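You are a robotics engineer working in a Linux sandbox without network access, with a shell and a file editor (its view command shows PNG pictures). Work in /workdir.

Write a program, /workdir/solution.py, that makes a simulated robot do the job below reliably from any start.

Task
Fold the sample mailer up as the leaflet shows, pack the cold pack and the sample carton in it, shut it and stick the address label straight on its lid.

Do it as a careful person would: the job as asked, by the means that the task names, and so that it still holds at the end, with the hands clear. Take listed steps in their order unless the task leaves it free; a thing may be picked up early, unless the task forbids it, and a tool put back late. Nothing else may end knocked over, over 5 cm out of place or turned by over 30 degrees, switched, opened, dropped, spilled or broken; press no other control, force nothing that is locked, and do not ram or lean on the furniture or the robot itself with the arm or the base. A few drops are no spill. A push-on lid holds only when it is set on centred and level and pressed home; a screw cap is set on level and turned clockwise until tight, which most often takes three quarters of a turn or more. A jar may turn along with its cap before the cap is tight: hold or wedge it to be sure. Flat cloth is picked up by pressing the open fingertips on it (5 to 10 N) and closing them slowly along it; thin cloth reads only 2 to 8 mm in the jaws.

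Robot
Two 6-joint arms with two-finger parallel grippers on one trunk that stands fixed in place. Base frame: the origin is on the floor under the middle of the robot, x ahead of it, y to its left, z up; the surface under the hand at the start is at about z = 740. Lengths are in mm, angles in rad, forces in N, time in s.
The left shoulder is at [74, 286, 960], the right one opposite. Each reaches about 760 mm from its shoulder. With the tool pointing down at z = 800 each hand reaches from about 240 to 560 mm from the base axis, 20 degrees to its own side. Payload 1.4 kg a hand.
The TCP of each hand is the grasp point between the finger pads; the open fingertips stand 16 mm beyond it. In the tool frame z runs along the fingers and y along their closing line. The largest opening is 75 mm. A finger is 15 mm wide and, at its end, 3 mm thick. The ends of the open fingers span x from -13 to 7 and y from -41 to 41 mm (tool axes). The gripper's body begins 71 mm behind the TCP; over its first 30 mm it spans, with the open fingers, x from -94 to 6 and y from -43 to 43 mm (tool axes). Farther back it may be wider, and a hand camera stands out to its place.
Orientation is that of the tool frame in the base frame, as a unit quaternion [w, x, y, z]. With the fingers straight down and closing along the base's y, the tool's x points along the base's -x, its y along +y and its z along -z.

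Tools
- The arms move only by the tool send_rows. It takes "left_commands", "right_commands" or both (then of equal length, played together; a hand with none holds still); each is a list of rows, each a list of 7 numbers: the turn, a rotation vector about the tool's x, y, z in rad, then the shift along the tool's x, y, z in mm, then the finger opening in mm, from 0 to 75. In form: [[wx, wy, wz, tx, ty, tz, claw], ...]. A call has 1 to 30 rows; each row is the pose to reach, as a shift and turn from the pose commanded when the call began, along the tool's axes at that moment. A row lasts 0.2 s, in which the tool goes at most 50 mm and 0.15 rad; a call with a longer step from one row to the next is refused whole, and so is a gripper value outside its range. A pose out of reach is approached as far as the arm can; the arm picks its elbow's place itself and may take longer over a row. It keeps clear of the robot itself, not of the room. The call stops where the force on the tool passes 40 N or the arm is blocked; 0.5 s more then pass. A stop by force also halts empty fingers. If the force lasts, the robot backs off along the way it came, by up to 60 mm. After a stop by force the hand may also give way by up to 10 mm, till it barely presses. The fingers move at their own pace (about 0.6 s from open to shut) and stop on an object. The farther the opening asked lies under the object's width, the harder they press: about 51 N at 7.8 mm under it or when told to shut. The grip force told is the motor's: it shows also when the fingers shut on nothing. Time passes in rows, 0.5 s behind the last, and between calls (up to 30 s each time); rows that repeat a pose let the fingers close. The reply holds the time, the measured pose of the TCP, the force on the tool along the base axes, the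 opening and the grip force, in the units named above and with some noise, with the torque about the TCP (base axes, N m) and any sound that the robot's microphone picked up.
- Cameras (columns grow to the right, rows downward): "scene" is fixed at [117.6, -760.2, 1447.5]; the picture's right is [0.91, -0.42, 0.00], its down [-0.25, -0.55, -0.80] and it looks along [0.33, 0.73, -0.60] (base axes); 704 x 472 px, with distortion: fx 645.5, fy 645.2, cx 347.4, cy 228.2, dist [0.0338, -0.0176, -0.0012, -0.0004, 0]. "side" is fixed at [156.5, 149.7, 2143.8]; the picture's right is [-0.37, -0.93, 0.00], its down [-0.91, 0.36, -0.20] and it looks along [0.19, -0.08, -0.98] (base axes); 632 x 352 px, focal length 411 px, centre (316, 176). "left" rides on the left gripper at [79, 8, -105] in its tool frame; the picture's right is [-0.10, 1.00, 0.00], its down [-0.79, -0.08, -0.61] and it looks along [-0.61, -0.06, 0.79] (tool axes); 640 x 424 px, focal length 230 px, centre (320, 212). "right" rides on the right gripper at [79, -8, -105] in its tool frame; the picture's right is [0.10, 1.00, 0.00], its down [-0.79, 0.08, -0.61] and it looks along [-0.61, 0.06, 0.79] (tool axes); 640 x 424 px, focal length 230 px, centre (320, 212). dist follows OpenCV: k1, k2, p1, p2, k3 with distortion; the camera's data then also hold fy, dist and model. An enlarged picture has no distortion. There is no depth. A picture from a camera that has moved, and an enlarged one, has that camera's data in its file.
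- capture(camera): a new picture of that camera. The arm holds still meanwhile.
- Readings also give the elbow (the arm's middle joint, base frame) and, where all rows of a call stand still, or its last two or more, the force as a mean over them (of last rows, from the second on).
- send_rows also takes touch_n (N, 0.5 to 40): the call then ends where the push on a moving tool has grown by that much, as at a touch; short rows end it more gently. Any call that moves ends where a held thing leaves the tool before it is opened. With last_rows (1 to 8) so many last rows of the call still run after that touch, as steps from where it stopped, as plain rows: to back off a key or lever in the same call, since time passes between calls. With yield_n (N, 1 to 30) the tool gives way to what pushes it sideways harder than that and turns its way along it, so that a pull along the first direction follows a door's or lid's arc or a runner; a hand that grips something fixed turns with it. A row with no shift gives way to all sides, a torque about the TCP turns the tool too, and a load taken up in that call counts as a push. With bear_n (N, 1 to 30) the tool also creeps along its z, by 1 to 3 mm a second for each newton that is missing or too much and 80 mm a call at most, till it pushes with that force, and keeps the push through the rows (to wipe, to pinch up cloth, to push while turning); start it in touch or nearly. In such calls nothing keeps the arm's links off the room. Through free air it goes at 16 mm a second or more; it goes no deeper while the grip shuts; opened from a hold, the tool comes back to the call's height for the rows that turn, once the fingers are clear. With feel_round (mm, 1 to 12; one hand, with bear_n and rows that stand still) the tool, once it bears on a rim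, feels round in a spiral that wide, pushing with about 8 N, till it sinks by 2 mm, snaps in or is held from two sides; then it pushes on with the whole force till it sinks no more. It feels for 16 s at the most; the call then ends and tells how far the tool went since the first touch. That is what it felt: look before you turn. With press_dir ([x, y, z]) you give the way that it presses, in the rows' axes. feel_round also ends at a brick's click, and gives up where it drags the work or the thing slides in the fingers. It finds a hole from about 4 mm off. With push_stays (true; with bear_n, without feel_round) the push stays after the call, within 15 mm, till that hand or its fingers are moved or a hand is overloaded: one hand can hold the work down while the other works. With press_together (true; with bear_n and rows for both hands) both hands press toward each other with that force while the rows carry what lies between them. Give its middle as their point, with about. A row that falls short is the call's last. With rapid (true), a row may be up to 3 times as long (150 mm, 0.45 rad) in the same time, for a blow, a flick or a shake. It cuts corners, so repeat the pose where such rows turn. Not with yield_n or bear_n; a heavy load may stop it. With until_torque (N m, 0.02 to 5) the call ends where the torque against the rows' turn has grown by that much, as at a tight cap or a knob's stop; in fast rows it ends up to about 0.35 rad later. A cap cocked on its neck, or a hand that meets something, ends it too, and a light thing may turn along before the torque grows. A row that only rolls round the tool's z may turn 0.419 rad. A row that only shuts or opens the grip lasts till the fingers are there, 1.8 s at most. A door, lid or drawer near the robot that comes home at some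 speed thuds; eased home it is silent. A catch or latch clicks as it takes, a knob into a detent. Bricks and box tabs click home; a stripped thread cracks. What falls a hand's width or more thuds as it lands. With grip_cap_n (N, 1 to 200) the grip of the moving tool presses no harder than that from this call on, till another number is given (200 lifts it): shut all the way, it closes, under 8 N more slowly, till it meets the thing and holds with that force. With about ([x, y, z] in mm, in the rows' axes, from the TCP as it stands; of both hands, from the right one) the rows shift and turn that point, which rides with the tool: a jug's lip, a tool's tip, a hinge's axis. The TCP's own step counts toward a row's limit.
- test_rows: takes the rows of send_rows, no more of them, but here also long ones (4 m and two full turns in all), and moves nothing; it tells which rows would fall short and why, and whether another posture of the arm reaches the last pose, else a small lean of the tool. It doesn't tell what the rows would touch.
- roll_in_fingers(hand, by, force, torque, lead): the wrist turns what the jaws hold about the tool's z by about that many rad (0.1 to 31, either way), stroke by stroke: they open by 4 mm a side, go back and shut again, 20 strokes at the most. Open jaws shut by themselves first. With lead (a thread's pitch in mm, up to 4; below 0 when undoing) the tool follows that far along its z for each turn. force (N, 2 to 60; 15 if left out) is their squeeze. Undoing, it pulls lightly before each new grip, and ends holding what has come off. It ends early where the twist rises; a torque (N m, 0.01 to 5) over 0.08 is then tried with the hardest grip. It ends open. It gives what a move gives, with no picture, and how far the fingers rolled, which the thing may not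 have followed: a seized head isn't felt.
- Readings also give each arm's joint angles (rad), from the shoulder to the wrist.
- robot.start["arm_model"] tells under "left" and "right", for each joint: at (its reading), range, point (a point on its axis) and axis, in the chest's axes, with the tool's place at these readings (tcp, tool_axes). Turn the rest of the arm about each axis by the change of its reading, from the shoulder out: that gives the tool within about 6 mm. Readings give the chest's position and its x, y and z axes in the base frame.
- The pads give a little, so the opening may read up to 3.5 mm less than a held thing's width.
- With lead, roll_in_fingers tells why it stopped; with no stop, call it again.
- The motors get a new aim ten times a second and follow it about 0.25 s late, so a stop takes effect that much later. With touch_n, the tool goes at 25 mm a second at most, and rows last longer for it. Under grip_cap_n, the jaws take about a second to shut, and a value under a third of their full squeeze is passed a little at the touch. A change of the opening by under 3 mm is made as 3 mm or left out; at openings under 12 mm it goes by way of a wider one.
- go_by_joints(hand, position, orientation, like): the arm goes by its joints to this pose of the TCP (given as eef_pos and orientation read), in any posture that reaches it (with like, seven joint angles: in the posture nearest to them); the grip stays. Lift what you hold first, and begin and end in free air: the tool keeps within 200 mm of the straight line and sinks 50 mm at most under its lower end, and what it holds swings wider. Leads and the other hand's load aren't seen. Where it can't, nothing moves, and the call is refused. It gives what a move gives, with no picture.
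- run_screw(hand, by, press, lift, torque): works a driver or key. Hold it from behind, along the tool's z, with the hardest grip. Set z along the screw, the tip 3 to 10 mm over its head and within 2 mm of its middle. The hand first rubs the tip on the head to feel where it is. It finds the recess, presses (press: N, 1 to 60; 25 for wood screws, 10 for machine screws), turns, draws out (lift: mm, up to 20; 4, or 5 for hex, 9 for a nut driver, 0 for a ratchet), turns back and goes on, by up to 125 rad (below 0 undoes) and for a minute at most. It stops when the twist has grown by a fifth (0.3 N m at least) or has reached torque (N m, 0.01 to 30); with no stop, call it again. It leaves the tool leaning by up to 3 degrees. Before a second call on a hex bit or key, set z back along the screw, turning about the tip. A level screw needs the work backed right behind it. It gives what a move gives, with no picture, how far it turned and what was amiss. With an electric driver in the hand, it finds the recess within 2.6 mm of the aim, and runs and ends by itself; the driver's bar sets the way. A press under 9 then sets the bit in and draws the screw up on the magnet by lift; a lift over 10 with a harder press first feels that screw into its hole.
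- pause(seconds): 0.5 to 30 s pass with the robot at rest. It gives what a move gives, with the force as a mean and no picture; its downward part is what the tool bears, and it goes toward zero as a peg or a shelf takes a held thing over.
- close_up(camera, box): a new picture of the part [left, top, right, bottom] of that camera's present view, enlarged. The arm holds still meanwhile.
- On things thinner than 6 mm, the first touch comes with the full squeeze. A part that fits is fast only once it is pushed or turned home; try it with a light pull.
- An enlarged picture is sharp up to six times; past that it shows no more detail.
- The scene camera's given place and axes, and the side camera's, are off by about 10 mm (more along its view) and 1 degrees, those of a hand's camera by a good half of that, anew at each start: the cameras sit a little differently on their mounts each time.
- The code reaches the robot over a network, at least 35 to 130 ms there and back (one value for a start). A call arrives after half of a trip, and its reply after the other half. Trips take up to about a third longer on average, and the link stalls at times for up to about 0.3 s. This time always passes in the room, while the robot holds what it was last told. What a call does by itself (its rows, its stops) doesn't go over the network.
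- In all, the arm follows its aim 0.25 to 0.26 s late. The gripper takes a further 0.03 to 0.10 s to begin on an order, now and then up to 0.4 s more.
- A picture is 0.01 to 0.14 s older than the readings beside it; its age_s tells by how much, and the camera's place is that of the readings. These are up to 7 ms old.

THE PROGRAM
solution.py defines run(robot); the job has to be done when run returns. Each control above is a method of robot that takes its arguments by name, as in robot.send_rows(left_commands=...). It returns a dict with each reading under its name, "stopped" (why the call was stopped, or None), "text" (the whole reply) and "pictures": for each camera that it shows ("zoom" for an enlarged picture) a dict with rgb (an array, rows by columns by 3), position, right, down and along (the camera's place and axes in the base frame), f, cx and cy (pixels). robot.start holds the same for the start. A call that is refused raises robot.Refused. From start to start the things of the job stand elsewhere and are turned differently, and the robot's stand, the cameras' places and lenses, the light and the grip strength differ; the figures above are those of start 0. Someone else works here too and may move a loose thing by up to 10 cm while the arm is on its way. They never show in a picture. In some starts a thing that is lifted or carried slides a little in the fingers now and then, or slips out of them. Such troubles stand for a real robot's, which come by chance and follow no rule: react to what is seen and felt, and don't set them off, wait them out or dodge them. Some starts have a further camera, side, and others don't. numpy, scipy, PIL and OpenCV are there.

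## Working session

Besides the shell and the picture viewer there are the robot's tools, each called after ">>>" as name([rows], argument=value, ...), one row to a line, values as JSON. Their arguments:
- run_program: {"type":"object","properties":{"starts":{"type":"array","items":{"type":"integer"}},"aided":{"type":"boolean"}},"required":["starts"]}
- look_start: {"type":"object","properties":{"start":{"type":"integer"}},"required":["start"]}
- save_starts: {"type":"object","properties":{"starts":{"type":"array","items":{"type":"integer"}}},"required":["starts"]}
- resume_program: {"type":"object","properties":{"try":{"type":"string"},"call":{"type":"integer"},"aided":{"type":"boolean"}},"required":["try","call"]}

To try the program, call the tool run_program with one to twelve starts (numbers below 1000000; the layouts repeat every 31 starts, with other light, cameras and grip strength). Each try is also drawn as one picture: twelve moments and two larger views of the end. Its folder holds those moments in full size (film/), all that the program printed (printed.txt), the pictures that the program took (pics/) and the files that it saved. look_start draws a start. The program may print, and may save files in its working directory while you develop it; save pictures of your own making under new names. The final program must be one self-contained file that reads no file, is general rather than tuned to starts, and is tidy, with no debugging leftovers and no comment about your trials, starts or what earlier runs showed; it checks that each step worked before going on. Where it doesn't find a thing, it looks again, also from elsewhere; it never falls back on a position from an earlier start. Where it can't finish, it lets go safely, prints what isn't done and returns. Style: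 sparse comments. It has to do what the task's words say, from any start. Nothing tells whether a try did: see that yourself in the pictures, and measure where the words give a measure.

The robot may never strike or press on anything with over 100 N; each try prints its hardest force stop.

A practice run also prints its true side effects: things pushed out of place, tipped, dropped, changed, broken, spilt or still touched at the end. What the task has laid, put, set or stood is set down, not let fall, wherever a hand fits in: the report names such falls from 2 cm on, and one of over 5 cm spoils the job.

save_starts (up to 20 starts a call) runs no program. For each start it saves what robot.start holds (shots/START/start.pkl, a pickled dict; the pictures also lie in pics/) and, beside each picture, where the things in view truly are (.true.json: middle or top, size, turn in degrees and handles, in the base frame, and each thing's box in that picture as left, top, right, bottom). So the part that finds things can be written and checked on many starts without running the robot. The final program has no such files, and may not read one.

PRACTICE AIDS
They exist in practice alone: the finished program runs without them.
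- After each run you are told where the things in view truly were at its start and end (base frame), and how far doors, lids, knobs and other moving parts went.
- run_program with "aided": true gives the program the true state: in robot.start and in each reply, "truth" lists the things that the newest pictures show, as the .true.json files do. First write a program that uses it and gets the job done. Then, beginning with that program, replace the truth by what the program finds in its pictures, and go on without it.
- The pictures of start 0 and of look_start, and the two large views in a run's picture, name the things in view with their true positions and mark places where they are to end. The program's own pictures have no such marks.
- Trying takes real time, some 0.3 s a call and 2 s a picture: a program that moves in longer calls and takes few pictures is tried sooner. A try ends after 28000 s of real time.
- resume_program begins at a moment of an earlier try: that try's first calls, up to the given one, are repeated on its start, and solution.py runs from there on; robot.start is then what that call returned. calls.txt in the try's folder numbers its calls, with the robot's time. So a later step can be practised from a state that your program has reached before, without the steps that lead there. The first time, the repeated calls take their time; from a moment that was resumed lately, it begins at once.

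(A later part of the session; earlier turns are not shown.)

```bash
cd /workdir; cat src/e_box.py src/e_fit.py src/f_room.py
```

```text
# ---------------------------------------------------------------- the mailer

def mirrored(points, s):
    return np.array([(s * x, y) for x, y in points], float)


def whole(half):
    return np.array(half + [(-x, y) for x, y in half[::-1]], float)


EAR = [(85, 62), (136, 62), (140.4, 65.8), (140.4, 103.5), (115.1, 117.4), (85, 119.4)]
WING = [(76.7, 123.5), (86, 125.3), (94, 128.7), (104, 135.7), (114.2, 146.2), (123.8, 159.3), (131.8, 172.4),
        (131.8, 210.2), (76.7, 230)]
INNER = [(158.1, -56), (220.1, -52.8), (220.1, 52.8), (158.1, 56)]

# Each panel: its parent, a point of its crease, the way from the crease into it, its outline. All as they lie flat.
PANELS = {
    "floor": (None, (0, 0), (1, 0), rectangle(-88.2, 88.2, -59, 59)),
    "front": ("floor", (0, -59), (0, -1), whole([(86.3, -59), (86.3, -121.3)] + HALF[4:0:-1])),
    "back": ("floor", (0, 59), (0, 1), rectangle(-86.3, 86.3, 59, 122.2)),
    "lid": ("back", (0, 122.2), (0, 1), rectangle(-78, 78, 122.2, 236.8)),
    "tuck": ("lid", (0, 236.8), (0, 1), whole([(73, 236.8)] + HALF[-5:])),
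}
for hand_name, sign in (("left", -1), ("right", 1)):
    PANELS.update({
        hand_name + " front ear": ("front", (85 * sign, 0), (sign, 0), mirrored(EAR, sign) * (1, -1)),
        hand_name + " back ear": ("back", (85 * sign, 0), (sign, 0), mirrored(EAR, sign)),
        hand_name + " outer": ("floor", (88.2 * sign, 0), (sign, 0), mirrored(rectangle(88.2, 151.4, -60.3, 60.3), sign)),
        hand_name + " top": (hand_name + " outer", (151.4 * sign, 0), (sign, 0), mirrored(rectangle(151.4, 158.1, -56, 56), sign)),
        hand_name + " inner": (hand_name + " top", (158.1 * sign, 0), (sign, 0), mirrored(INNER, sign)),
        hand_name + " wing": ("lid", (76.7 * sign, 0), (sign, 0), mirrored(WING, sign)),
    })


def frame(panel, angles):
    """Where a panel's flat coordinates go, in the mailer's frame, with the creases at these angles."""
    parent, (x, y), (dx, dy), _ = PANELS[panel]
    if parent is None:
        return np.eye(4)
    R, P = rot(np.radians(angles.get(panel, 0)) * vec(dy, -dx, 0)), vec(x, y, CARD / 2)
    return frame(parent, angles) @ pose(R, P - R @ P)


def spot(panel, angles, x, y, z=CARD / 2):
    return tf(frame(panel, angles), (x, y, z))


def tool(point, heading=90.0, tilt=0.0, roll=0.0, lean=0.0):
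    """A tip pose in the mailer's frame, for the left hand.

    The fingers tilt so that they point toward heading, and lean to its left. With no roll the jaws close across that
    heading and the camera is underneath; roll turns the hand counterclockwise as seen from above.
    """
    return pose(rz(heading) @ ry(-tilt) @ rx(lean) @ rz(roll) @ DOWN, point)


def for_hand(hand, T):
    """The left hand's pose, or its mirror image for the right hand."""
    return T if hand == "left" else np.diag([-1.0, 1, 1, 1]) @ T @ np.diag([1.0, -1, 1, 1])


@functools.cache
def hull(gap, depth=0):
    """Points on the hand, in the tip frame, from that far behind the tip on."""
    points = [(x, s * (gap / 2 + thick), -d) for d in range(depth, 88, 8) for s in (-1, 1) for thick in (0, 3 + 0.2 * d)
              for x in np.linspace(7, -13 - 0.75 * max(0, d - 25), 2 + d // 25)]
    points += [(x, y, z) for x in np.linspace(-94, 6, 5) for y in np.linspace(-52, 52, 5) for z in (-87, -117)]
    points += [(35 * np.cos(a) - 44, 35 * np.sin(a), z) for a in np.arange(8) * np.pi / 4 for z in range(-130, -231, -25)]
    points += [(x, 0, -125) for x in (20, 40)] + [(79 + x, y, z - 121) for x in (-16, 16) for y in (-20, 20) for z in (-16, 12)]
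    return np.array(points, float)


# ---------------------------------------------------------------- finding the partly folded mailer

CREASES = list(PANELS)[1:]


def lineage(panel):
    return [] if panel is None else [panel] + lineage(PANELS[panel][0])


def panel_rim(outline):
    """Points on an outline, each with its outward direction."""
    P, D = edge_points([outline], 5)
    return P, np.c_[D[:, 1], -D[:, 0]] * np.sign(cv2.contourArea(np.float32(outline), True))


RIMS = [panel_rim(outline) for *_, outline in PANELS.values()]
CHARTS = [cv2.fillPoly(np.zeros((640, 640), np.uint8), [np.int32(np.round((outline + 320) * 16))], 1, shift=4) for *_, outline in PANELS.values()]
MOVES = np.array([[crease in lineage(panel) for crease in CREASES] for panel in PANELS])


class Outlines:
    """The edges of the mailer's panels that a picture should show, and what it does show across them."""

    def __init__(self, view):
        rgb = cv2.GaussianBlur(view.rgb.astype(np.float32), (0, 0), 0.8)
        self.view, self.red, self.tint = view, rgb[..., 0].copy(), rgb[..., 0] - rgb[..., 2]
        self.card, self.open = view.mask("card"), view.open()

    def expect(self, frames):
        """The edges' points, the directions across them, their panels, and which of them have no card behind."""
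        eye, parts = self.view.pose[:3, 3], []
        for k, (F, (P, N)) in enumerate(zip(frames, RIMS)):
            e = tf(inv(F), eye)
            facing = np.sum((e[:2] - P) * N, 1) > 0
            X, side = np.c_[P, CARD * (facing != (e[2] > CARD / 2))], np.c_[N, 0 * facing]
            across = np.cross(X - e, np.c_[-N[:, 1], N[:, 0], 0 * facing])
            across /= np.linalg.norm(across, axis=1)[:, None]
            across *= np.sign(np.sum(across * (side + (0, 0, 1) * (X[:, 2:] - CARD / 2)), 1))[:, None]
            parts.append((tf(F, X), across @ F[:3, :3].T, np.full(len(P), k)))
        X, N, panel = map(np.concatenate, zip(*parts))
        shown = sample(self.open, self.view.project(X)) > 0.99
        X, N, panel = X[shown], N[shown], panel[shown]
        probes, behind = np.stack([X, X + 3 * N]), []
        for F, chart in zip(frames, CHARTS):
            e, ray = tf(inv(F), eye), (probes - eye) @ F[:3, :3]
            t = (CARD / 2 - e[2]) / (ray[..., 2] + 1e-9)
            cell = np.clip(e[:2] + t[..., None] * ray[..., :2] + 320.5, 0, 639).astype(int)
            behind.append(np.where((t > 0) & (chart[cell[..., 1], cell[..., 0]] > 0), (t - 1) * np.linalg.norm(ray, axis=-1), np.inf))
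        behind = np.array(behind)
        behind[panel, :, np.arange(len(X))] = np.inf
        depth, ground = behind[:, 1].min(0), behind[:, 1].argmin(0)
        normals = np.array([F[:3, 2] for F in frames])
        marked = (depth > 10) | (abs(np.sum(normals[panel] * normals[ground], 1)) < 0.85)
        kept = (behind[:, 0].min(0) > -4) & (depth > -5) & marked
        return X[kept], N[kept], panel[kept], np.isinf(depth[kept])

    def find(self, X, N, outer, reach):
        """For each point, how far across its edge the picture has one, and how clear that is (0 to 1)."""
        s = np.arange(-reach - 3, reach + 3.01, 0.5)
        u = self.view.project(X)
        pixels = u[:, None] + (self.view.project(X + N) - u)[:, None] * s[:, None]
        red, tint, card, free = (sample(image, pixels) for image in (self.red, self.tint, self.card, self.open))
        s, rows = s[6:-6], np.arange(len(X))
        silhouette = (tint[:, 4:-8] - tint[:, 8:-4]) * card[:, :-12] * (1 - card[:, 12:]) / (0.4 * tint.max(1, keepdims=True) + 8)
        shading = abs(red[:, 4:-8] - red[:, 8:-4]) * card[:, :-12] / (0.3 * red.max(1, keepdims=True) + 8)
        drop = np.where(outer[:, None], silhouette, shading) * (free[:, 12:] > 0.99)
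        k = np.clip(np.argmax(drop * (1 - 0.4 * abs(s) / reach), 1), 1, len(s) - 2)
        before, peak, after = drop[rows, k - 1], drop[rows, k], drop[rows, k + 1]
        offset = s[k] + 0.25 * np.clip((before - after) / np.minimum(before - 2 * peak + after, -1e-3), -2, 2)
        return offset, np.clip(1.5 * peak - 0.2, 0, 1) * np.where(outer, 1, 0.6)


def frames_of(M, angles):
    return [M @ frame(panel, angles) for panel in PANELS]


def search_place(pictures, M, angles, reach, turn):
    """The place near M at which the silhouette fits the card's colour best."""
    steps = np.arange(-reach, reach + 1, 5.0)
    shifts = np.array([(x, y, 0) for x in steps for y in steps])
    edges, options = [], []
    for picture in pictures:
        X, N, _, outer = picture.expect(frames_of(M, angles))
        every = slice(None, None, 1 + int(outer.sum() / 120))
        if outer.any():
            edges.append((picture, tf(inv(M), np.stack([X - 4 * N, X + 4 * N])[:, outer][:, every])))
    for yaw in np.arange(-turn, turn + 1, 3.0):
        T, scores = M @ pose(rz(yaw)), -np.linalg.norm(shifts, axis=1) / 50 - abs(yaw) / 20
        for picture, probes in edges:
            inside, outside = sample(picture.card, picture.view.project(tf(T, probes)[:, None] + shifts[:, None]))
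            scores = scores + np.sum(inside * (1 - outside), 1)
        options.append((scores.max(), shift(*shifts[scores.argmax()]) @ T))
    return best(options)[1]


def search_angle(pictures, M, angles, crease):
    """The angle of a crease at which the edges that move with it are seen best."""
    tried, scores = angles.get(crease, 0) + np.arange(-100, 101, 3.0), []
    tried = tried[(tried > -25) & (tried < 150)]
    for angle in tried:
        frames, score = frames_of(M, {**angles, crease: angle}), -abs(angle - angles.get(crease, 0)) / 25
        for picture in pictures:
            X, N, panel, outer = picture.expect(frames)
            own = panel == list(PANELS).index(crease)
            if own.any():
                score += np.sum(picture.find(X[own], N[own], outer[own], 2)[1] - np.where(outer[own], 0.35, 0.17))
        scores.append(score)
    return tried[np.argmax(scores)]


def refine(pictures, M, angles, spreads, reaches):
    """Fits place and angles to the edges; also gives the share of the silhouette that then lies on one."""
    start, count = vec(*[angles.get(c, 0) for c in CREASES]), len(CREASES)
    stiffness = np.r_[1e-4, 1e-4, 1e-3, 1 / spreads ** 2, np.full(3 * len(pictures), 1.0)]
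    x = np.zeros(len(stiffness))
    for reach in reaches:
        now = flat(*(M[:2, 3] + x[:2]), yaw_of(M) + x[2])
        frames = frames_of(now, dict(zip(CREASES, start + x[3:3 + count])))
        pivots = np.array([tf(F, (*p, CARD / 2)) for F, (_, p, _, _) in zip(frames, PANELS.values())])[1:]
        axes = np.array([F[:3, :3] @ (d[1], -d[0], 0) for F, (_, _, d, _) in zip(frames, PANELS.values())])[1:]
        rows = []
        for k, picture in enumerate(pictures):
            X, N, panel, outer = picture.expect(frames)
            if len(X):
                own = slice(3 + count + 3 * k, 6 + count + 3 * k)
                J = np.zeros((len(X), len(x)))
                J[:, :2], J[:, own] = N[:, :2], N
                J[:, 2] = np.radians(np.cross(X - now[:3, 3], N)[:, 2])
                J[:, 3:3 + count] = np.radians(np.sum(np.cross(X[:, None] - pivots, N[:, None]) * axes, -1)) * MOVES[panel]
                rows.append((J, *picture.find(X + x[own], N, outer, reach), outer))
        if not rows:
            return M, angles, 0
        J, offset, clear, outer = map(np.concatenate, zip(*rows))
        step = np.zeros(len(x))
        for softness in (0.6, 0.35, 0.25, 0.25):
            w = 0.3 * clear / (1 + ((offset - J @ step) / (softness * reach + 0.3)) ** 2) ** 2
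            step = np.linalg.solve(J.T @ (J * w[:, None]) + np.diag(stiffness), J.T @ (w * offset) - stiffness * x)
        x = x + step
    share = np.sum(outer & (clear > 0.2) & (abs(offset - J @ step) < 1.5)) / (outer.sum() + 20)
    return flat(*(M[:2, 3] + x[:2]), yaw_of(M) + x[2]), dict(zip(CREASES, start + x[3:3 + count])), share


def fit_mailer(views, M, angles, loose, far=False):
    """The mailer's place and angles, of which the loose ones may be far off, and how well they fit (0 to 1)."""
    pictures = [Outlines(view) for view in views]
    spreads = vec(*[15 if crease in loose else 5 for crease in CREASES])
    M = search_place(pictures, M, angles, *((125, 36) if far else (30, 9)))
    M, rough, _ = refine(pictures, M, angles, spreads, (8, 6, 4))
    for crease in sorted(loose, key=lambda c: len(lineage(c))):
        rough[crease] = search_angle(pictures, M, {**rough, crease: angles.get(crease, 0)}, crease)
    return refine(pictures, M, {**angles, **{c: rough[c] for c in ("front", "back", "lid", *loose)}}, spreads, (8, 6, 4, 3, 2, 2))


# ---------------------------------------------------------------- the room

class Block:
    """An upright box on the table: its pose, its half sizes, its height."""

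    def __init__(self, place, half, height):
        self.place, self.half, self.height = place, vec(*half), height

    def beside(self, P):
        """Level distances of points from it, negative inside."""
        d = abs((P[..., :2] - self.place[:2, 3]) @ self.place[:2, :2]) - self.half
        return np.linalg.norm(np.maximum(d, 0), axis=-1) + np.minimum(d.max(-1), 0)

    def solid(self):
        return solid(self.place, (*-self.half, 0), (*self.half, self.height))


class Room:
    """What the hands and the blank have to keep clear of."""

    def __init__(self):
        self.blocks = {"feeder": Block(flat(500, -340, 0), (270, 280), 80), "leaflet": Block(flat(800, 0, 0), (160, 500), 260)}
        self.edge = flat(250, 0, 0)

    def inland(self, P):
        return (P - self.edge[:2, 3]) @ self.edge[:2, 0]

    def solids(self, but=None):
        return [BEAM] + [block.solid() for name, block in self.blocks.items() if name != but]


# ---------------------------------------------------------------- pushing the flat blank

CENTRE, SPREAD = vec(0, 58), 150.0
# Seats for a fingertip in the outline: the place, the open side, how far off it a push may point.
SEATS = [((0, -117), -90, 55), ((0, 298), 90, 10)] + [
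    ((s * x, y), 90 + s * (side - 90), cone) for s in (-1, 1) for (x, y), side, cone in (
        ((147, -66), -45, 55), ((147, 66), 45, 55), ((103, 126), 20, 80), ((80, 238), 35, 45), ((200, -60), -90, 10),
        ((200, 60), 90, 10), ((226, 0), 0, 10), ((79, 262), 0, 10), ((138, 192), 0, 10), ((70, -127), -90, 10))]
RIM = edge_points([OUTLINE], 22, 4)[0]


def carried(states, points):
    """Points of the blank for states (x, y, yaw in rad)."""
    c, s = np.cos(states[..., 2:]), np.sin(states[..., 2:])
    return np.stack([states[..., :1] + c * points[..., 0] - s * points[..., 1],
                     states[..., 1:2] + s * points[..., 0] + c * points[..., 1]], -1)


def strokes():
    """Every push: its seat, the seat's open side, and the blank's path in its own frame."""
    seats, sides, paths = [], [], []
    for point, side, cone in SEATS:
        for off in np.linspace(-cone, cone, 3 + 2 * int(cone / 20)):
            f, r = rz(side + 180 + off)[:2, 0], np.subtract(point, CENTRE)
            w = (r[0] * f[1] - r[1] * f[0]) / SPREAD ** 2 + 1e-7
            pole = CENTRE + vec(-f[1], f[0]) / w
            speed = abs(w) * np.linalg.norm(point - pole)
            for length in (10, 20, 35, 60, 100, 160, 240)[:7 if cone > 10 else 5]:
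                a = np.linspace(0, 1, 7) * length * w / speed
                turned = carried(np.c_[0 * a, 0 * a, a], pole[None])[:, 0]
                seats.append(point), sides.append(rz(side)[:2, 0]), paths.append(np.c_[pole - turned, a])
    return np.array(seats, float), np.array(sides), np.array(paths)


def plan_strokes(room, M, goal, depth=5, width=30):
    """First strokes of the best ways found to push the blank from M to goal, the best one first."""
    seats, sides, paths = strokes()
    target = vec(*tf(goal, (*CENTRE, 0))[:2], np.radians(yaw_of(goal)))

    def crowding(states):
        rim = carried(states, RIM)
        total = np.maximum(0, 55 - room.inland(carried(states, CENTRE[None])[..., 0, :])) / 10
        for block in room.blocks.values():
            total = total + np.maximum(0, 14 - block.beside(rim).min(-1)) / (10 if block.height > 40 else 25)
        return total

    def remainder(states):
        away = np.linalg.norm(carried(states, CENTRE[None])[..., 0, :] - target[:2], axis=-1)
        off = np.hypot(away, 150 * wrap(states[..., 2] - target[2], 2 * np.pi))
        return off / 60 + 1.5 * np.clip((off - 6) / 10, 0, 1)

    states, spent, first = vec(*M[:2, 3], np.radians(yaw_of(M)))[None], np.zeros(1), None
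    least = np.full(len(paths), np.inf)
    for _ in range(depth):
        ways = np.concatenate([carried(states[:, None], paths[None, ..., :2]), (states[:, None, None, 2] + paths[..., 2])[..., None]], -1)
        tips = np.concatenate([carried(ways[:, :, 0], (seats + 24 * sides)[None, :, None]),
                               carried(ways[:, :, ::2], seats[None, :, None, None])[..., 0, :]], 2)
        reach = np.min([np.maximum(abs(np.linalg.norm(tips - shoulder(h)[:2], axis=-1) - 380).max(-1), 110) for h in HANDS], 0)
        fit = (reach < 190) & (room.inland(tips).min(-1) > 14) & (tips[..., 0].min(-1) > 228)
        for block in room.blocks.values():
            fit &= block.beside(tips).min(-1) > (50 if block.height > 40 else 24)
        node, stroke = np.nonzero(fit)
        ends = ways[node, stroke, -1]
        cost = spent[node] + 0.6 + (reach[node, stroke] - 110) / 200
        kept = np.argsort(cost + remainder(ends))[:25 * width]
        node, stroke, ends, cost = node[kept], stroke[kept], ends[kept], cost[kept]
        cost += np.maximum(0, crowding(ways[node, stroke, 2::2]).max(-1) - 0.9 * crowding(states)[node])
        origin = stroke if first is None else first[node]
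        np.minimum.at(least, origin, cost + remainder(ends))
        order = np.argsort(cost + remainder(ends))
        cells = np.round(ends[order] / (25, 25, 0.15))
        kept = order[np.sort(np.unique(cells, axis=0, return_index=True)[1])[:width]]
        states, spent, first = ends[kept], cost[kept], origin[kept]
    return [(seats[k], sides[k], paths[k]) for k in np.argsort(least)[:12] if np.isfinite(least[k])]


def reaching(hand, point, roll):
    """A tip pose at a point near the table, leaning outward as far as its distance asks."""
    d = point[:2] - shoulder(hand)[:2]
    return tool(point, np.degrees(np.arctan2(d[1], d[0])), np.clip((np.linalg.norm(d) - 370) / 5, 0, 42), roll)


def stroke_poses(room, M, seat, side, path):
    """The hand that suits a stroke best and its poses: above, down, seated, along. None if neither can."""
    points = [(*(seat + 24 * side), 70), (*(seat + 24 * side), -1)] + [(*p, -1) for p in carried(path, seat[None])[:, 0]]
    options = []
    for hand in HANDS:
        for roll in range(-90, 91, 30):
            poses = [reaching(hand, p, roll) @ shift(3 * abs(roll) / 90, 0, 0) for p in tf(M, points)]
            if inverse(hand, poses[1]) is not None:
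                options.append((ease(hand, poses, room.solids(), hull(0)) - abs(roll) / 900 - np.linalg.norm(poses[4][:3, 3] - shoulder(hand)) / 2000, hand, poses))
    return max((o for o in options if o[0] > -0.15), key=lambda o: o[0], default=(0, None, None))[1:]


def overlook(solids, hand, point, height=130):
    """A pose from which the hand's camera sees the point well."""
    d = point[:2] - shoulder(hand)[:2]
    options = []
    for pitch in range(0, 46, 9):
        for turn in (0, -25, 25, -50, 50):
            T = tool((0, 0, 0), np.degrees(np.arctan2(d[1], d[0])) + turn, pitch)
            C = T @ camera_mount(hand)
            gaze = C[:3, 2] - 0.25 * C[:3, 1]
            T[:3, 3] = point + vec(0, 0, height) - (C[:3, 3] - gaze * (height + C[2, 3]) / gaze[2]) * (1, 1, 0)
            options.append((ease(hand, [T], solids, hull(60)) - pitch / 150 - abs(turn) / 200, T))
    return best(options)[1]
```

```bash
cd /workdir; cat src/f_way.py src/g_bench.py; cat dev/build.py dev/harness.py dev/dry.py
```

```text
# ---------------------------------------------------------------- ways through free air

def solid(T, low, high):
    """A box between two corners in the frame T: the inverse of its middle's pose, and its half sizes."""
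    low, high = vec(*low), vec(*high)
    return inv(T @ shift(*(low + high) / 2)), abs(high - low) / 2


BEAM = solid(np.eye(4), (-75, -436, 805), (170, 436, 865))
TABLETOP = solid(np.eye(4), (0, -900, 600), (1200, 900, TABLE))


def mailer_solids(M, angles):
    return [solid(M @ frame(name, angles), (*outline.min(0), 0), (*outline.max(0), CARD)) for name, (*_, outline) in PANELS.items()]


def body(hand, q, points):
    """Points of the tip frame, and some on the wrist and forearm, in the base frame."""
    frames = links(hand, q)[0]
    wrist = [(x, y, z) for x in (230, 325) for y in (-38, 38) for z in (220, 290, 360)]
    forearm = [(x, y, z) for x in range(50, 250, 45) for y in (-35, 35) for z in (290, 360)]
    return np.vstack([tf(frames[-1] @ pose(DOWN, (221, 0, 67.7)), points), tf(frames[3], wrist), tf(frames[2], forearm)])


def distances(points, solids):
    """For each cloud of points, its least distance from the boxes, negative inside."""
    least = np.full(points.shape[:-2], np.inf)
    for F, half in solids:
        d = abs(tf(F, points)) - half
        least = np.minimum(least, (np.linalg.norm(np.maximum(d, 0), axis=-1) + np.minimum(d.max(-1), 0)).min(-1))
    return least


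def ease(hand, poses, solids, points):
    """1 where the joints and these points of the hand have ample room in all poses, under 0 where they have none."""
    joints = (min(margin(hand, T) for T in poses) - 0.05) / 0.3
    return joints if joints < 0 else min(1, joints, distances(np.array([tf(T, points) for T in poses]), solids).min() / 25)


def plan_way(hand, A, B, solids, gap, load=None):
    """Poses to swing through from A to B that leave room to the solids, B the last."""
    points = hull(gap) if load is None else np.vstack([hull(gap), load])
    rng = np.random.default_rng(1)
    a, b = inverse(hand, A), inverse(hand, B)
    if a is None or b is None:
        raise Trouble(f"the {hand} hand does not reach {B[:3, 3].round()}")
    vias = [shift(dx, 0, dz) @ T @ shift(0, 0, -back) for T in (A, B) for dx, dz, back in (
        (0, 0, 40), (0, 0, 90), (0, 40, 0), (0, 100, 0), (0, 180, 0), (-70, 40, 0), (0, 60, 60))]
    vias += [shift(*rng.normal((-20, 60 * SIDE[hand], 70), 80)) @ between(A, B, rng.uniform()) for _ in range(70)]
    nodes = np.array([a, b] + [inverse(hand, T) for T in vias + [park(hand)] if margin(hand, T) > 0.08])
    room = distances(np.array([body(hand, q, points) for q in nodes]), solids)
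    kept = np.r_[0, 1, 2 + np.flatnonzero(room[2:] > min(20, room[:2].min() + 5))]
    nodes, room = nodes[kept], np.minimum(room[kept], 28)
    tips = np.array([forward(hand, q)[:3, 3] for q in nodes])
    cost = np.maximum(np.linalg.norm(tips - tips[:, None], axis=-1), 250 * abs(nodes - nodes[:, None]).max(-1)) + 30
    checked = set()
    while True:
        before = dijkstra(cost, indices=0, return_predecessors=True)[1]
        way = [1]
        while way[0] != 0:
            way.insert(0, before[way[0]])
        fresh = [(i, j) for i, j in zip(way, way[1:]) if (i, j) not in checked]
        if not fresh or len(checked) > 500:
            return [forward(hand, nodes[i]) for i in way[1:]]
        for i, j in fresh:
            s = np.linspace(0, 1, int(cost[i, j] / 18) + 2)
            left = distances(np.array([body(hand, nodes[i] + t * (nodes[j] - nodes[i]), points) for t in s]), solids)
            wanted = np.minimum(28, 0.15 * cost[i, j] * np.minimum(s, 1 - s) + np.where(s < 0.5, room[i], room[j]) - 3)
            cost[i, j] = cost[j, i] = cost[i, j] + 3 * np.sum(np.maximum(0, wanted - left) ** 2)
            checked |= {(i, j), (j, i)}


# ---------------------------------------------------------------- working on the mailer

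# N mm a degree that the creases take while they spring.
STIFF = {"front": 5.5, "back": 5.5, "lid": 4.7, "tuck": 4.4, "ear": 1.7, "outer": 3.5, "top": 3.5, "inner": 3.5, "wing": 3.2}
FINGER = np.array([(x, s * (3 + 0.2 * d), -d) for d in range(0, 50, 2) for s in (-1, 1) for x in (7, 0, -8 - 0.2 * d)], float)


def other(hand):
    return HANDS[hand == "left"]


def hinged(y, angle):
    return about((0, y, 0), rx(angle))


def against(panel, angles, x, y, *attitude):
    """The pose in which the shut fingers touch the panel's outer face at this place."""
    T = tool(spot(panel, angles, x, y, 0), *attitude)
    F = frame(panel, angles)
    points, outline = tf(inv(F) @ T, FINGER), PANELS[panel][3].astype(np.float32)
    depth = max([z for x, y, z in points if cv2.pointPolygonTest(outline, (x, y), False) >= 0], default=0)
    return shift(*(-depth * F[:3, 2])) @ T


class Bench:
    """Moves given in the mailer's frame for the left hand; the right hand makes their mirror image."""

    def __init__(self, robot):
        self.rig, self.room = Rig(robot), Room()
        self.M, self.angles = None, dict.fromkeys(CREASES, 0.0)

    def moment(self, crease, angle):
        """What it takes to bend a crease this far from where it rests."""
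        return STIFF[crease.split()[-1]] * max(0, min(angle - self.angles[crease], 0.443 * angle + 5))

    def bent(self, crease, angle):
        """Notes the set that a crease keeps after being bent this far."""
        self.angles[crease] = max(self.angles[crease], 0.557 * (angle - 9))

    def axes(self, hand):
        return self.M[:3, :3] * (SIDE[hand], 1, 1)

    def place(self, hand, T):
        return self.M @ for_hand(hand, T)

    def tip(self, hand):
        return for_hand(hand, inv(self.M) @ self.rig.tip(hand))

    def goal(self, hand):
        return for_hand(hand, inv(self.M) @ self.rig.arms[hand].goal)

    def gap(self, hand):
        return self.rig.arms[hand].gap

    def do(self, hand, legs, free=False, braced=False, **options):
        """Follows legs; when braced, the other hand pushes back as it holds the mailer."""
        legs = [(None if T is None else self.place(hand, T), step, self.axes(hand) @ force, claw, hold)
                for T, step, force, claw, hold in legs]
        return self.rig.follow(hand, legs, free, other(hand) if braced else None, **options)

    def solids(self, hand, but=None):
        """All that this hand has to keep clear of."""
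        return [TABLETOP] + self.room.solids(but) + mailer_solids(self.M, self.angles) + self.rig.arms[other(hand)].solids()

    def travel(self, hand, T, claw=None, load=None, but=None):
        """Takes the hand through free air to a pose given in the base frame."""
        arm = self.rig.arms[hand]
        gap = round(max(arm.gap, arm.claw if claw is None else claw))
        for _ in range(2):
            way = plan_way(hand, arm.goal, T, self.solids(hand, but), gap, load)
            if self.rig.follow(hand, [to(P, 0, claw=claw) for P in way], free=True):
                return
        raise Trouble(f"the {hand} hand was stopped on its way")

    def approach(self, hand, claw, start, *legs):
        """Travels to a pose in the mailer's frame and goes on from there, still in free air."""
        self.travel(hand, self.place(hand, start), claw)
        self.do(hand, legs, free=True)

    def eased(self, hand):
        """Legs that take the push off."""
        return [to(force=self.axes(hand).T @ self.rig.arms[hand].force * 0.4), to()]

    def hold(self, hand, T, force):
        """Sets the shut fingers down at T and bears on it."""
        self.lift_off(hand)
        self.approach(hand, 0, raised(T, 45), to(raised(T, 12), 20))
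        self.do(hand, [to(T, 4), to(force=-force / 2 * UP), to(force=-force * UP, hold=1)])

    def lift_off(self, hand, height=30):
        if self.rig.arms[hand].force.any():
            self.do(hand, self.eased(hand) + [to(raised(self.goal(hand), height), 12)])

    def let_go(self, hand, claw=30, distance=75):
        self.do(hand, self.eased(hand) + [to(claw=claw, hold=3), to(backed(self.goal(hand), distance), 12)], grip_cap_n=200)

    def sweep(self, hand, stages, step=5):
        """Follows stages of (pose, panel axes, push in those axes), adding what the push falls short."""
        extra = np.zeros(3)
        for stage in stages:
            self.do(hand, [to(T, step, R @ (push + extra)) for T, R, push in stage], braced=True)
            _, R, push = stage[-1]
            short = R.T @ self.axes(hand).T @ self.rig.arms[hand].shortfall()
            extra = np.clip(extra + 0.8 * short, (-2, -2, -0.6 * push[2]), (2, 2, 2 + 0.6 * push[2]))

    def lookout(self, hand, headings=(15, 30, 0, 45)):
        """Takes the hand to where its camera sees the mailer from the side and above."""
        options = []
        for k, heading in enumerate(headings):
            for back, height in ((105, 215), (140, 200), (70, 250)):
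                T = self.place(hand, shift(0, 20, 0) @ pose(rz(heading)) @ tool((-back, 0, height), 0, 22))
                options.append((ease(hand, [T], self.solids(hand), hull(60)) - k / 30 - abs(back - 105) / 700, T))
        T = best(options)[1]
        if apart(T, self.rig.arms[hand].goal)[0] > 30:
            self.travel(hand, T, 60)
            self.rig.follow(hand, [to()])

    def pictures(self, room):
        outline = np.vstack([tf(F, np.c_[P, 0 * P[:, 0]]) for F, (P, _) in zip(frames_of(self.M, self.angles), RIMS)])[::8]
        points = np.vstack([outline + d for d in room * np.vstack([np.eye(3), -np.eye(3)[:2]])])
        return [view for view in (self.rig.zoom(name, points) for name in (*HANDS, *self.rig.mounts)) if view]

    def look(self, hands, *loose):
        """Finds the mailer's place and angles anew; the hands named are free to go and look."""
        for far, headings in ((False, (15, 30, 0, 45)), (True, (15, 30, 0, 45)), (True, (60, 75, 45))):
            for hand in hands:
                self.lookout(hand, headings)
            M, angles, share = fit_mailer(self.pictures(130 if far else 35), self.M, self.angles, loose, far)
            if share > 0.6:
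                self.M, self.angles = M, angles
                return
        raise Trouble("the mailer does not lie as expected")
import sys,glob,base64,zlib
# build.py experiment.py [checkpoint.pkl]
s=''.join(open(f).read() for f in sorted(glob.glob('/workdir/src/?_*.py')))
if len(sys.argv)>1:
    s+=open('/workdir/dev/harness.py').read()
    s+='STATE=%r\n'%(base64.b64encode(zlib.compress(open(sys.argv[2],'rb').read())).decode() if len(sys.argv)>2 else None)
    s+=open('/workdir/dev/common.py').read()+open(sys.argv[1]).read()
compile(s,'solution.py','exec');open('/workdir/solution.py','w').write(s)

# ---- development harness
import pickle,base64,zlib,time,sys
np.set_printoptions(precision=1,suppress=True,linewidth=200)
class Counted:
    def __init__(s,robot,n=0): s._r=robot;s.n=n;s.start=robot.start;s.Refused=robot.Refused;s.truth={};s.log=[];s.last=None
    def __getattr__(s,k):
        def f(**a):
            s.n+=1;r=getattr(s._r,k)(**a)
            if r.get('pictures'):
                s.last={t['name'].replace('sample mailer ',''):t for t in r.get('truth') or []};s.truth.update(s.last)
            x=[l for l in r['text'].split('\n') if not l.startswith(('left_','right_','chest','t:','left joints','right joints','stopped','stops so far')) and 'f, cx and cy' not in l and l]
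            if x and k in('send_rows','pause','go_by_joints'): print('  [%d]'%s.n,x)
            return r
        return f
class Pk(pickle.Pickler):
    def persistent_id(s,o):
        if isinstance(o,Counted): return 'robot'
        if isinstance(o,type) and o.__name__ in globals() and globals()[o.__name__] is o: return 'cls:'+o.__name__
def checkpoint(name,robot,state):
    with open(f'ck_{name}.pkl','wb') as f: Pk(f).dump((robot.n,state))
    print('CK',name,robot.n,'%.0fs'%(time.time()-T0))
def restore(robot):
    import io
    R=Counted(robot)
    class U(pickle.Unpickler):
        def persistent_load(s,p): return R if p=='robot' else globals()[p[4:]]
    R.n,state=U(io.BytesIO(zlib.decompress(base64.b64decode(STATE)))).load()
    return R,state
T0=time.time()
SHORT={'front wall':'FW','back wall':'BW','left front ear':'LFE','right front ear':'RFE','left back ear':'LBE','right back ear':'RBE','left outer wall':'LO','left wall top':'LT','left inner wall':'LI','right outer wall':'RO','right wall top':'RT','right inner wall':'RI','lid':'LID','left lid wing':'LW','right lid wing':'RW','tuck flap':'TK'}
def tell(robot,tag=''):
    t=robot.last or {};m=t.get('sample mailer')
    print(tag,(m['centre'],m['yaw'],m['tilt']) if m else '',' '.join(f"{v}={t[k]['now']:.0f}" for k,v in SHORT.items() if k in t))
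VIEWS=[]
def keep(view,tag):
    cv2.imwrite(f'v{len(VIEWS):02d}_{tag}.jpg',view.rgb[:,:,::-1],[1,95]);VIEWS.append(tag)
def peek(rig,X,tag,size=170,cam='scene'):
    v=rig.fixed[cam];u=v.project(X);r=size*v.focal[0]/np.linalg.norm(v.pose[:3,3]-X);h,w=v.rgb.shape[:2]
    z=rig.look(cam,[int(max(0,u[0]-r*w/h)),int(max(0,u[1]-r)),int(min(w,u[0]+r*w/h)),int(min(h,u[1]+r))]);keep(z,tag);tell(rig.robot,tag);return z
def where(rig,M,h,tag=''):
    a=rig.arms[h];print(' ',tag,h,'goal',tf(inv(M),a.goal[:3,3]),'is',tf(inv(M),a.true()[:3,3]),'F',M[:3,:3].T@rig.reply[h+'_wrist_force'],'gap',a.gap)
def tipcam(rig,h,tag,r=40):
    c=View.pixels(type('V',(),dict(focal=vec(230.1,230.1),centre=vec(320,212),dist=None))(),tf(inv(rig.arms[h].mount),(0,0,0)))
    z=rig.look(h,[int(c[0]-1.5*r),int(c[1]-r),int(c[0]+1.5*r),int(c[1]+r)]);keep(z,tag);tell(rig.robot,tag);return z
def ang(rig,*names):
    inv_={v:k for k,v in SHORT.items()};t=truth_now(rig,need=[inv_[n] for n in names])
    return ' '.join(f"{n}={t[inv_[n]]['now']:.0f}" if inv_[n] in t else n+'=?' for n in names)
def trueM(robot):
    m=robot.truth['sample mailer'];return flat(*m['centre'][:2],m['yaw'])
NAMES=[]
def trace(b,h,R,F):
    g,t=b.goal(h),b.tip(h)
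    print('  at',g[:3,3].round(),'lag',(R.T@(g-t)[:3,3]).round(),'F',F,ang(b.rig,*NAMES) if NAMES else '')
def pk(b,tag,P=(0,0,50),size=150,cam='scene'): return peek(b.rig,tf(b.M,P),tag,size,cam)
def wh(b,h,tag=''): print(' ',tag,h,'goal',b.goal(h)[:3,3],'is',b.tip(h)[:3,3],'F',b.axes(h).T@b.rig.reply[h+'_wrist_force'],'gap',b.rig.arms[h].gap)
def clear(b,angles,skip=(),tag=''):
    if not globals().get('DRY'): return
    out=[]
    for h in HANDS:
        H=hull(b.rig.arms[h].claw);P=tf(inv(b.M)@b.rig.arms[h].goal,H[H[:,2]<-28]);ds={}
        for p in PANELS:
            if p in skip: continue
            Q=tf(inv(frame(p,angles)),P);poly=PANELS[p][3].astype(np.float32)
            ds[p]=np.hypot([max(0,-cv2.pointPolygonTest(poly,(x,y),True)) for x,y,_ in Q],Q[:,2]-CARD/2).min()
        out+=[h[0]+': '+' '.join(f'{p}={ds[p]:.0f}' for p in sorted(ds,key=ds.get)[:2])]
    sys.stdout.write(f'clear {tag} {out}\n')
LONG={'front wall':'front','back wall':'back','lid':'lid','tuck flap':'tuck'}
for _h in HANDS: LONG.update({_h+' front ear':_h+' front ear',_h+' back ear':_h+' back ear',_h+' outer wall':_h+' outer',_h+' wall top':_h+' top',_h+' inner wall':_h+' inner',_h+' lid wing':_h+' wing'})
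def truth_now(rig,need=('sample mailer','back wall')):
    t={}
    for c in ('side','scene'):
        if c in rig.fixed: rig.look(c);t.update(rig.robot.last)
        if all(n in t for n in need): return t
    for n in need:
        if n not in t and n in rig.robot.truth or n in('back wall','lid') and n not in t:
            m=rig.robot.truth.get(n) or rig.robot.truth['sample mailer'];v=rig.fixed['scene'];u=v.project(vec(*m['centre'])+(0 if n in rig.robot.truth else vec(70,0,40)))
            rig.look('scene',[int(u[0]-15),int(u[1]-10),int(u[0]+15),int(u[1]+10)]);t.update(rig.robot.last)
    return t
def true_state(t):
    A={LONG[k]:v['now'] for k,v in t.items() if k in LONG};m=t['sample mailer'];M=flat(*m['centre'][:2],m['yaw'])
    P=[vec(0,0,0)];Q=[vec(*m['centre'])]
    for k,v in t.items():
        p=LONG.get(k,'')
        if p.endswith('outer'): P.append(vec(PANELS[p][1][0],0,0));Q.append(v['pivot'])
        if p in('front','back'): P.append(vec(0,PANELS[p][1][1],0));Q.append(v['pivot'])
        if p.endswith('inner') and p.replace('inner','outer') in A and p.replace('inner','top') in A: P.append(spot(p,A,PANELS[p][1][0],0));Q.append(v['pivot'])
    P,Q=np.array(P,float),np.array(Q,float)
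    x=least_squares(lambda x:np.r_[(tf(flat(*x),P)-Q)[:,:2].ravel(),wrap(x[2]-m['yaw'])],[*m['centre'][:2],m['yaw']]).x
    return flat(*x),A
def anchor(b):
    if globals().get('DRY'): b.off=np.eye(4);return
    b.off=b.M@inv(true_state(truth_now(b.rig))[0]);print('offset',b.off[:2,3],yaw_of(b.off))
def relocate(b,tag=''):
    if globals().get('DRY'): return
    M,A=true_state(truth_now(b.rig));old=b.M;b.M=b.off@M;b.angles.update(A);D=inv(old)@b.M
    print('reloc',tag,D[:2,3],'%.1f'%yaw_of(D),' '.join(f'{SHORT[k]}={A[v]:.0f}' for k,v in LONG.items() if v in A and abs(A[v])>1.5))
def side(b,hand,tag=''):
    if globals().get('DRY'): return
    N=[hand+k for k in(' outer wall',' wall top',' inner wall')];t=truth_now(b.rig,N);o,p,i=[t.get(k,{}).get('now',np.nan) for k in N]
    X=spot('left inner',{'left outer':o,'left top':p,'left inner':i},-222,30)
    print(' ',tag,'O %.1f T %.1f I %.1f tab x %.1f z %.1f'%(o,p,i,X[0],X[2]),'FW',t.get('front wall',{}).get('now'),'BW',t.get('back wall',{}).get('now'),'tip',b.tip(hand)[:3,3],'Fz %.0f grip %.0f gap %.1f'%(b.rig.reply[hand+'_wrist_force'][2],b.rig.reply[hand+'_gripper_force'],b.rig.arms[hand].gap))
"""Plays solution.py against a kinematic stand-in: reach, joint ends, table, beam, other hand (true and commanded poses)."""
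import sys,os,pickle,numpy as np
os.makedirs('/workdir/tmp/dry',exist_ok=True);os.chdir('/workdir/tmp/dry')
G={'__name__':'sol'};exec(compile(open('/workdir/solution.py').read(),'solution.py','exec'),G);globals().update({k:v for k,v in G.items() if not k.startswith('__')})
st=pickle.load(open(f'/workdir/shots/{sys.argv[1] if len(sys.argv)>1 else 16}/start.pkl','rb'))
say=print
class Fake:
    Refused=RuntimeError;start=st;n=0
    def __getattr__(s,k):
        def f(**a):
            r=dict(st);r['pictures']={k:st['pictures']['scene'] for k in('scene','side','zoom')}|{h:st['pictures'][h] for h in HANDS} if k in('capture','close_up') else {}
            r['text']='';return r
        return f
rows=[0];AIM={}
lead0=Arm.lead
def lead(s,T,f):
    c=lead0(s,T,f);AIM[c.tobytes()]=s.aim.copy();return c
BALL=np.array([v for v in np.vstack([np.eye(3),-np.eye(3),[(a,b,c) for a in(-1,1) for b in(-1,1) for c in(-1,1)]])]);BALL=BALL/np.linalg.norm(BALL,axis=1)[:,None]
def cloud(h,q,claw):
    H=hull(claw);pts=links(h,q)[1]
    return np.vstack([tf(forward(h,q),H[H[:,2]<-45])]+[p+38*BALL for p in(pts[3],pts[4],.7*pts[3]+.3*pts[2])])
def send(s,commands,**o):
    n=max(len(c) for c in commands.values());rows[0]+=n;worst={}
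    for i in range(n):
        P={};C={}
        for h,arm in s.arms.items():
            if h in commands: arm.command,arm.claw=commands[h][min(i,len(commands[h])-1)];arm.gap=arm.claw;arm.q=AIM.get(arm.command.tobytes(),arm.command)
            P[h]=cloud(h,arm.q,arm.claw);C[h]=cloud(h,arm.command,arm.claw)
            if h in commands:
                beam=lambda P:np.hypot(np.maximum(P[:,0]-165,0),np.maximum(abs(P[:,2]-835)-25,0)).min()
                for k,v,lim in(('margin',min(margin(h,forward(h,arm.q)),margin(h,forward(h,arm.command))+.05),.1),('table',P[h][:,2].min()-TABLE,-8),('beam',min(beam(P[h]),beam(C[h])),BEAMLIM)):
                    if v<min(lim,worst.get(h[0]+k,(99,))[0]): worst[h[0]+k]=(round(v,2),i)
        for k,Q in(('hands',P),('cmdhands',C)):
            v=np.linalg.norm(Q['left'][::2,None]-Q['right'][None,::2],axis=2).min()
            if v<min(35,worst.get(k,(99,))[0]): worst[k]=(round(v),i)
    if worst:
        f=sys._getframe();L=[]
        while f: L+=[f'{f.f_code.co_name}:{f.f_lineno}'] if f.f_code.co_filename=='solution.py' and f.f_code.co_name not in('follow','do','sweep') else [];f=f.f_back
        say('WARN',L[:2],n,{k:(float(a),b) for k,(a,b) in worst.items()})
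    return True
BEAMLIM=float(os.environ.get('BEAM',15))
Arm.lead=lead;Arm.band=lambda s,q:np.zeros(6);Rig.send=send;Rig.settle=lambda *a,**k:None;Arm.learn=lambda *a:None
Survey.add=lambda *a:True;Survey.solve=lambda *a:0
for k in('peek','tell','st','tipcam','where','keep','checkpoint','print','trace','wh','pk'): G[k]=lambda *a,**k:None
G['ang']=lambda *a:'XX=80';G['DRY']=True
G['run'](Fake());say('dry run done; rows',rows[0])
```

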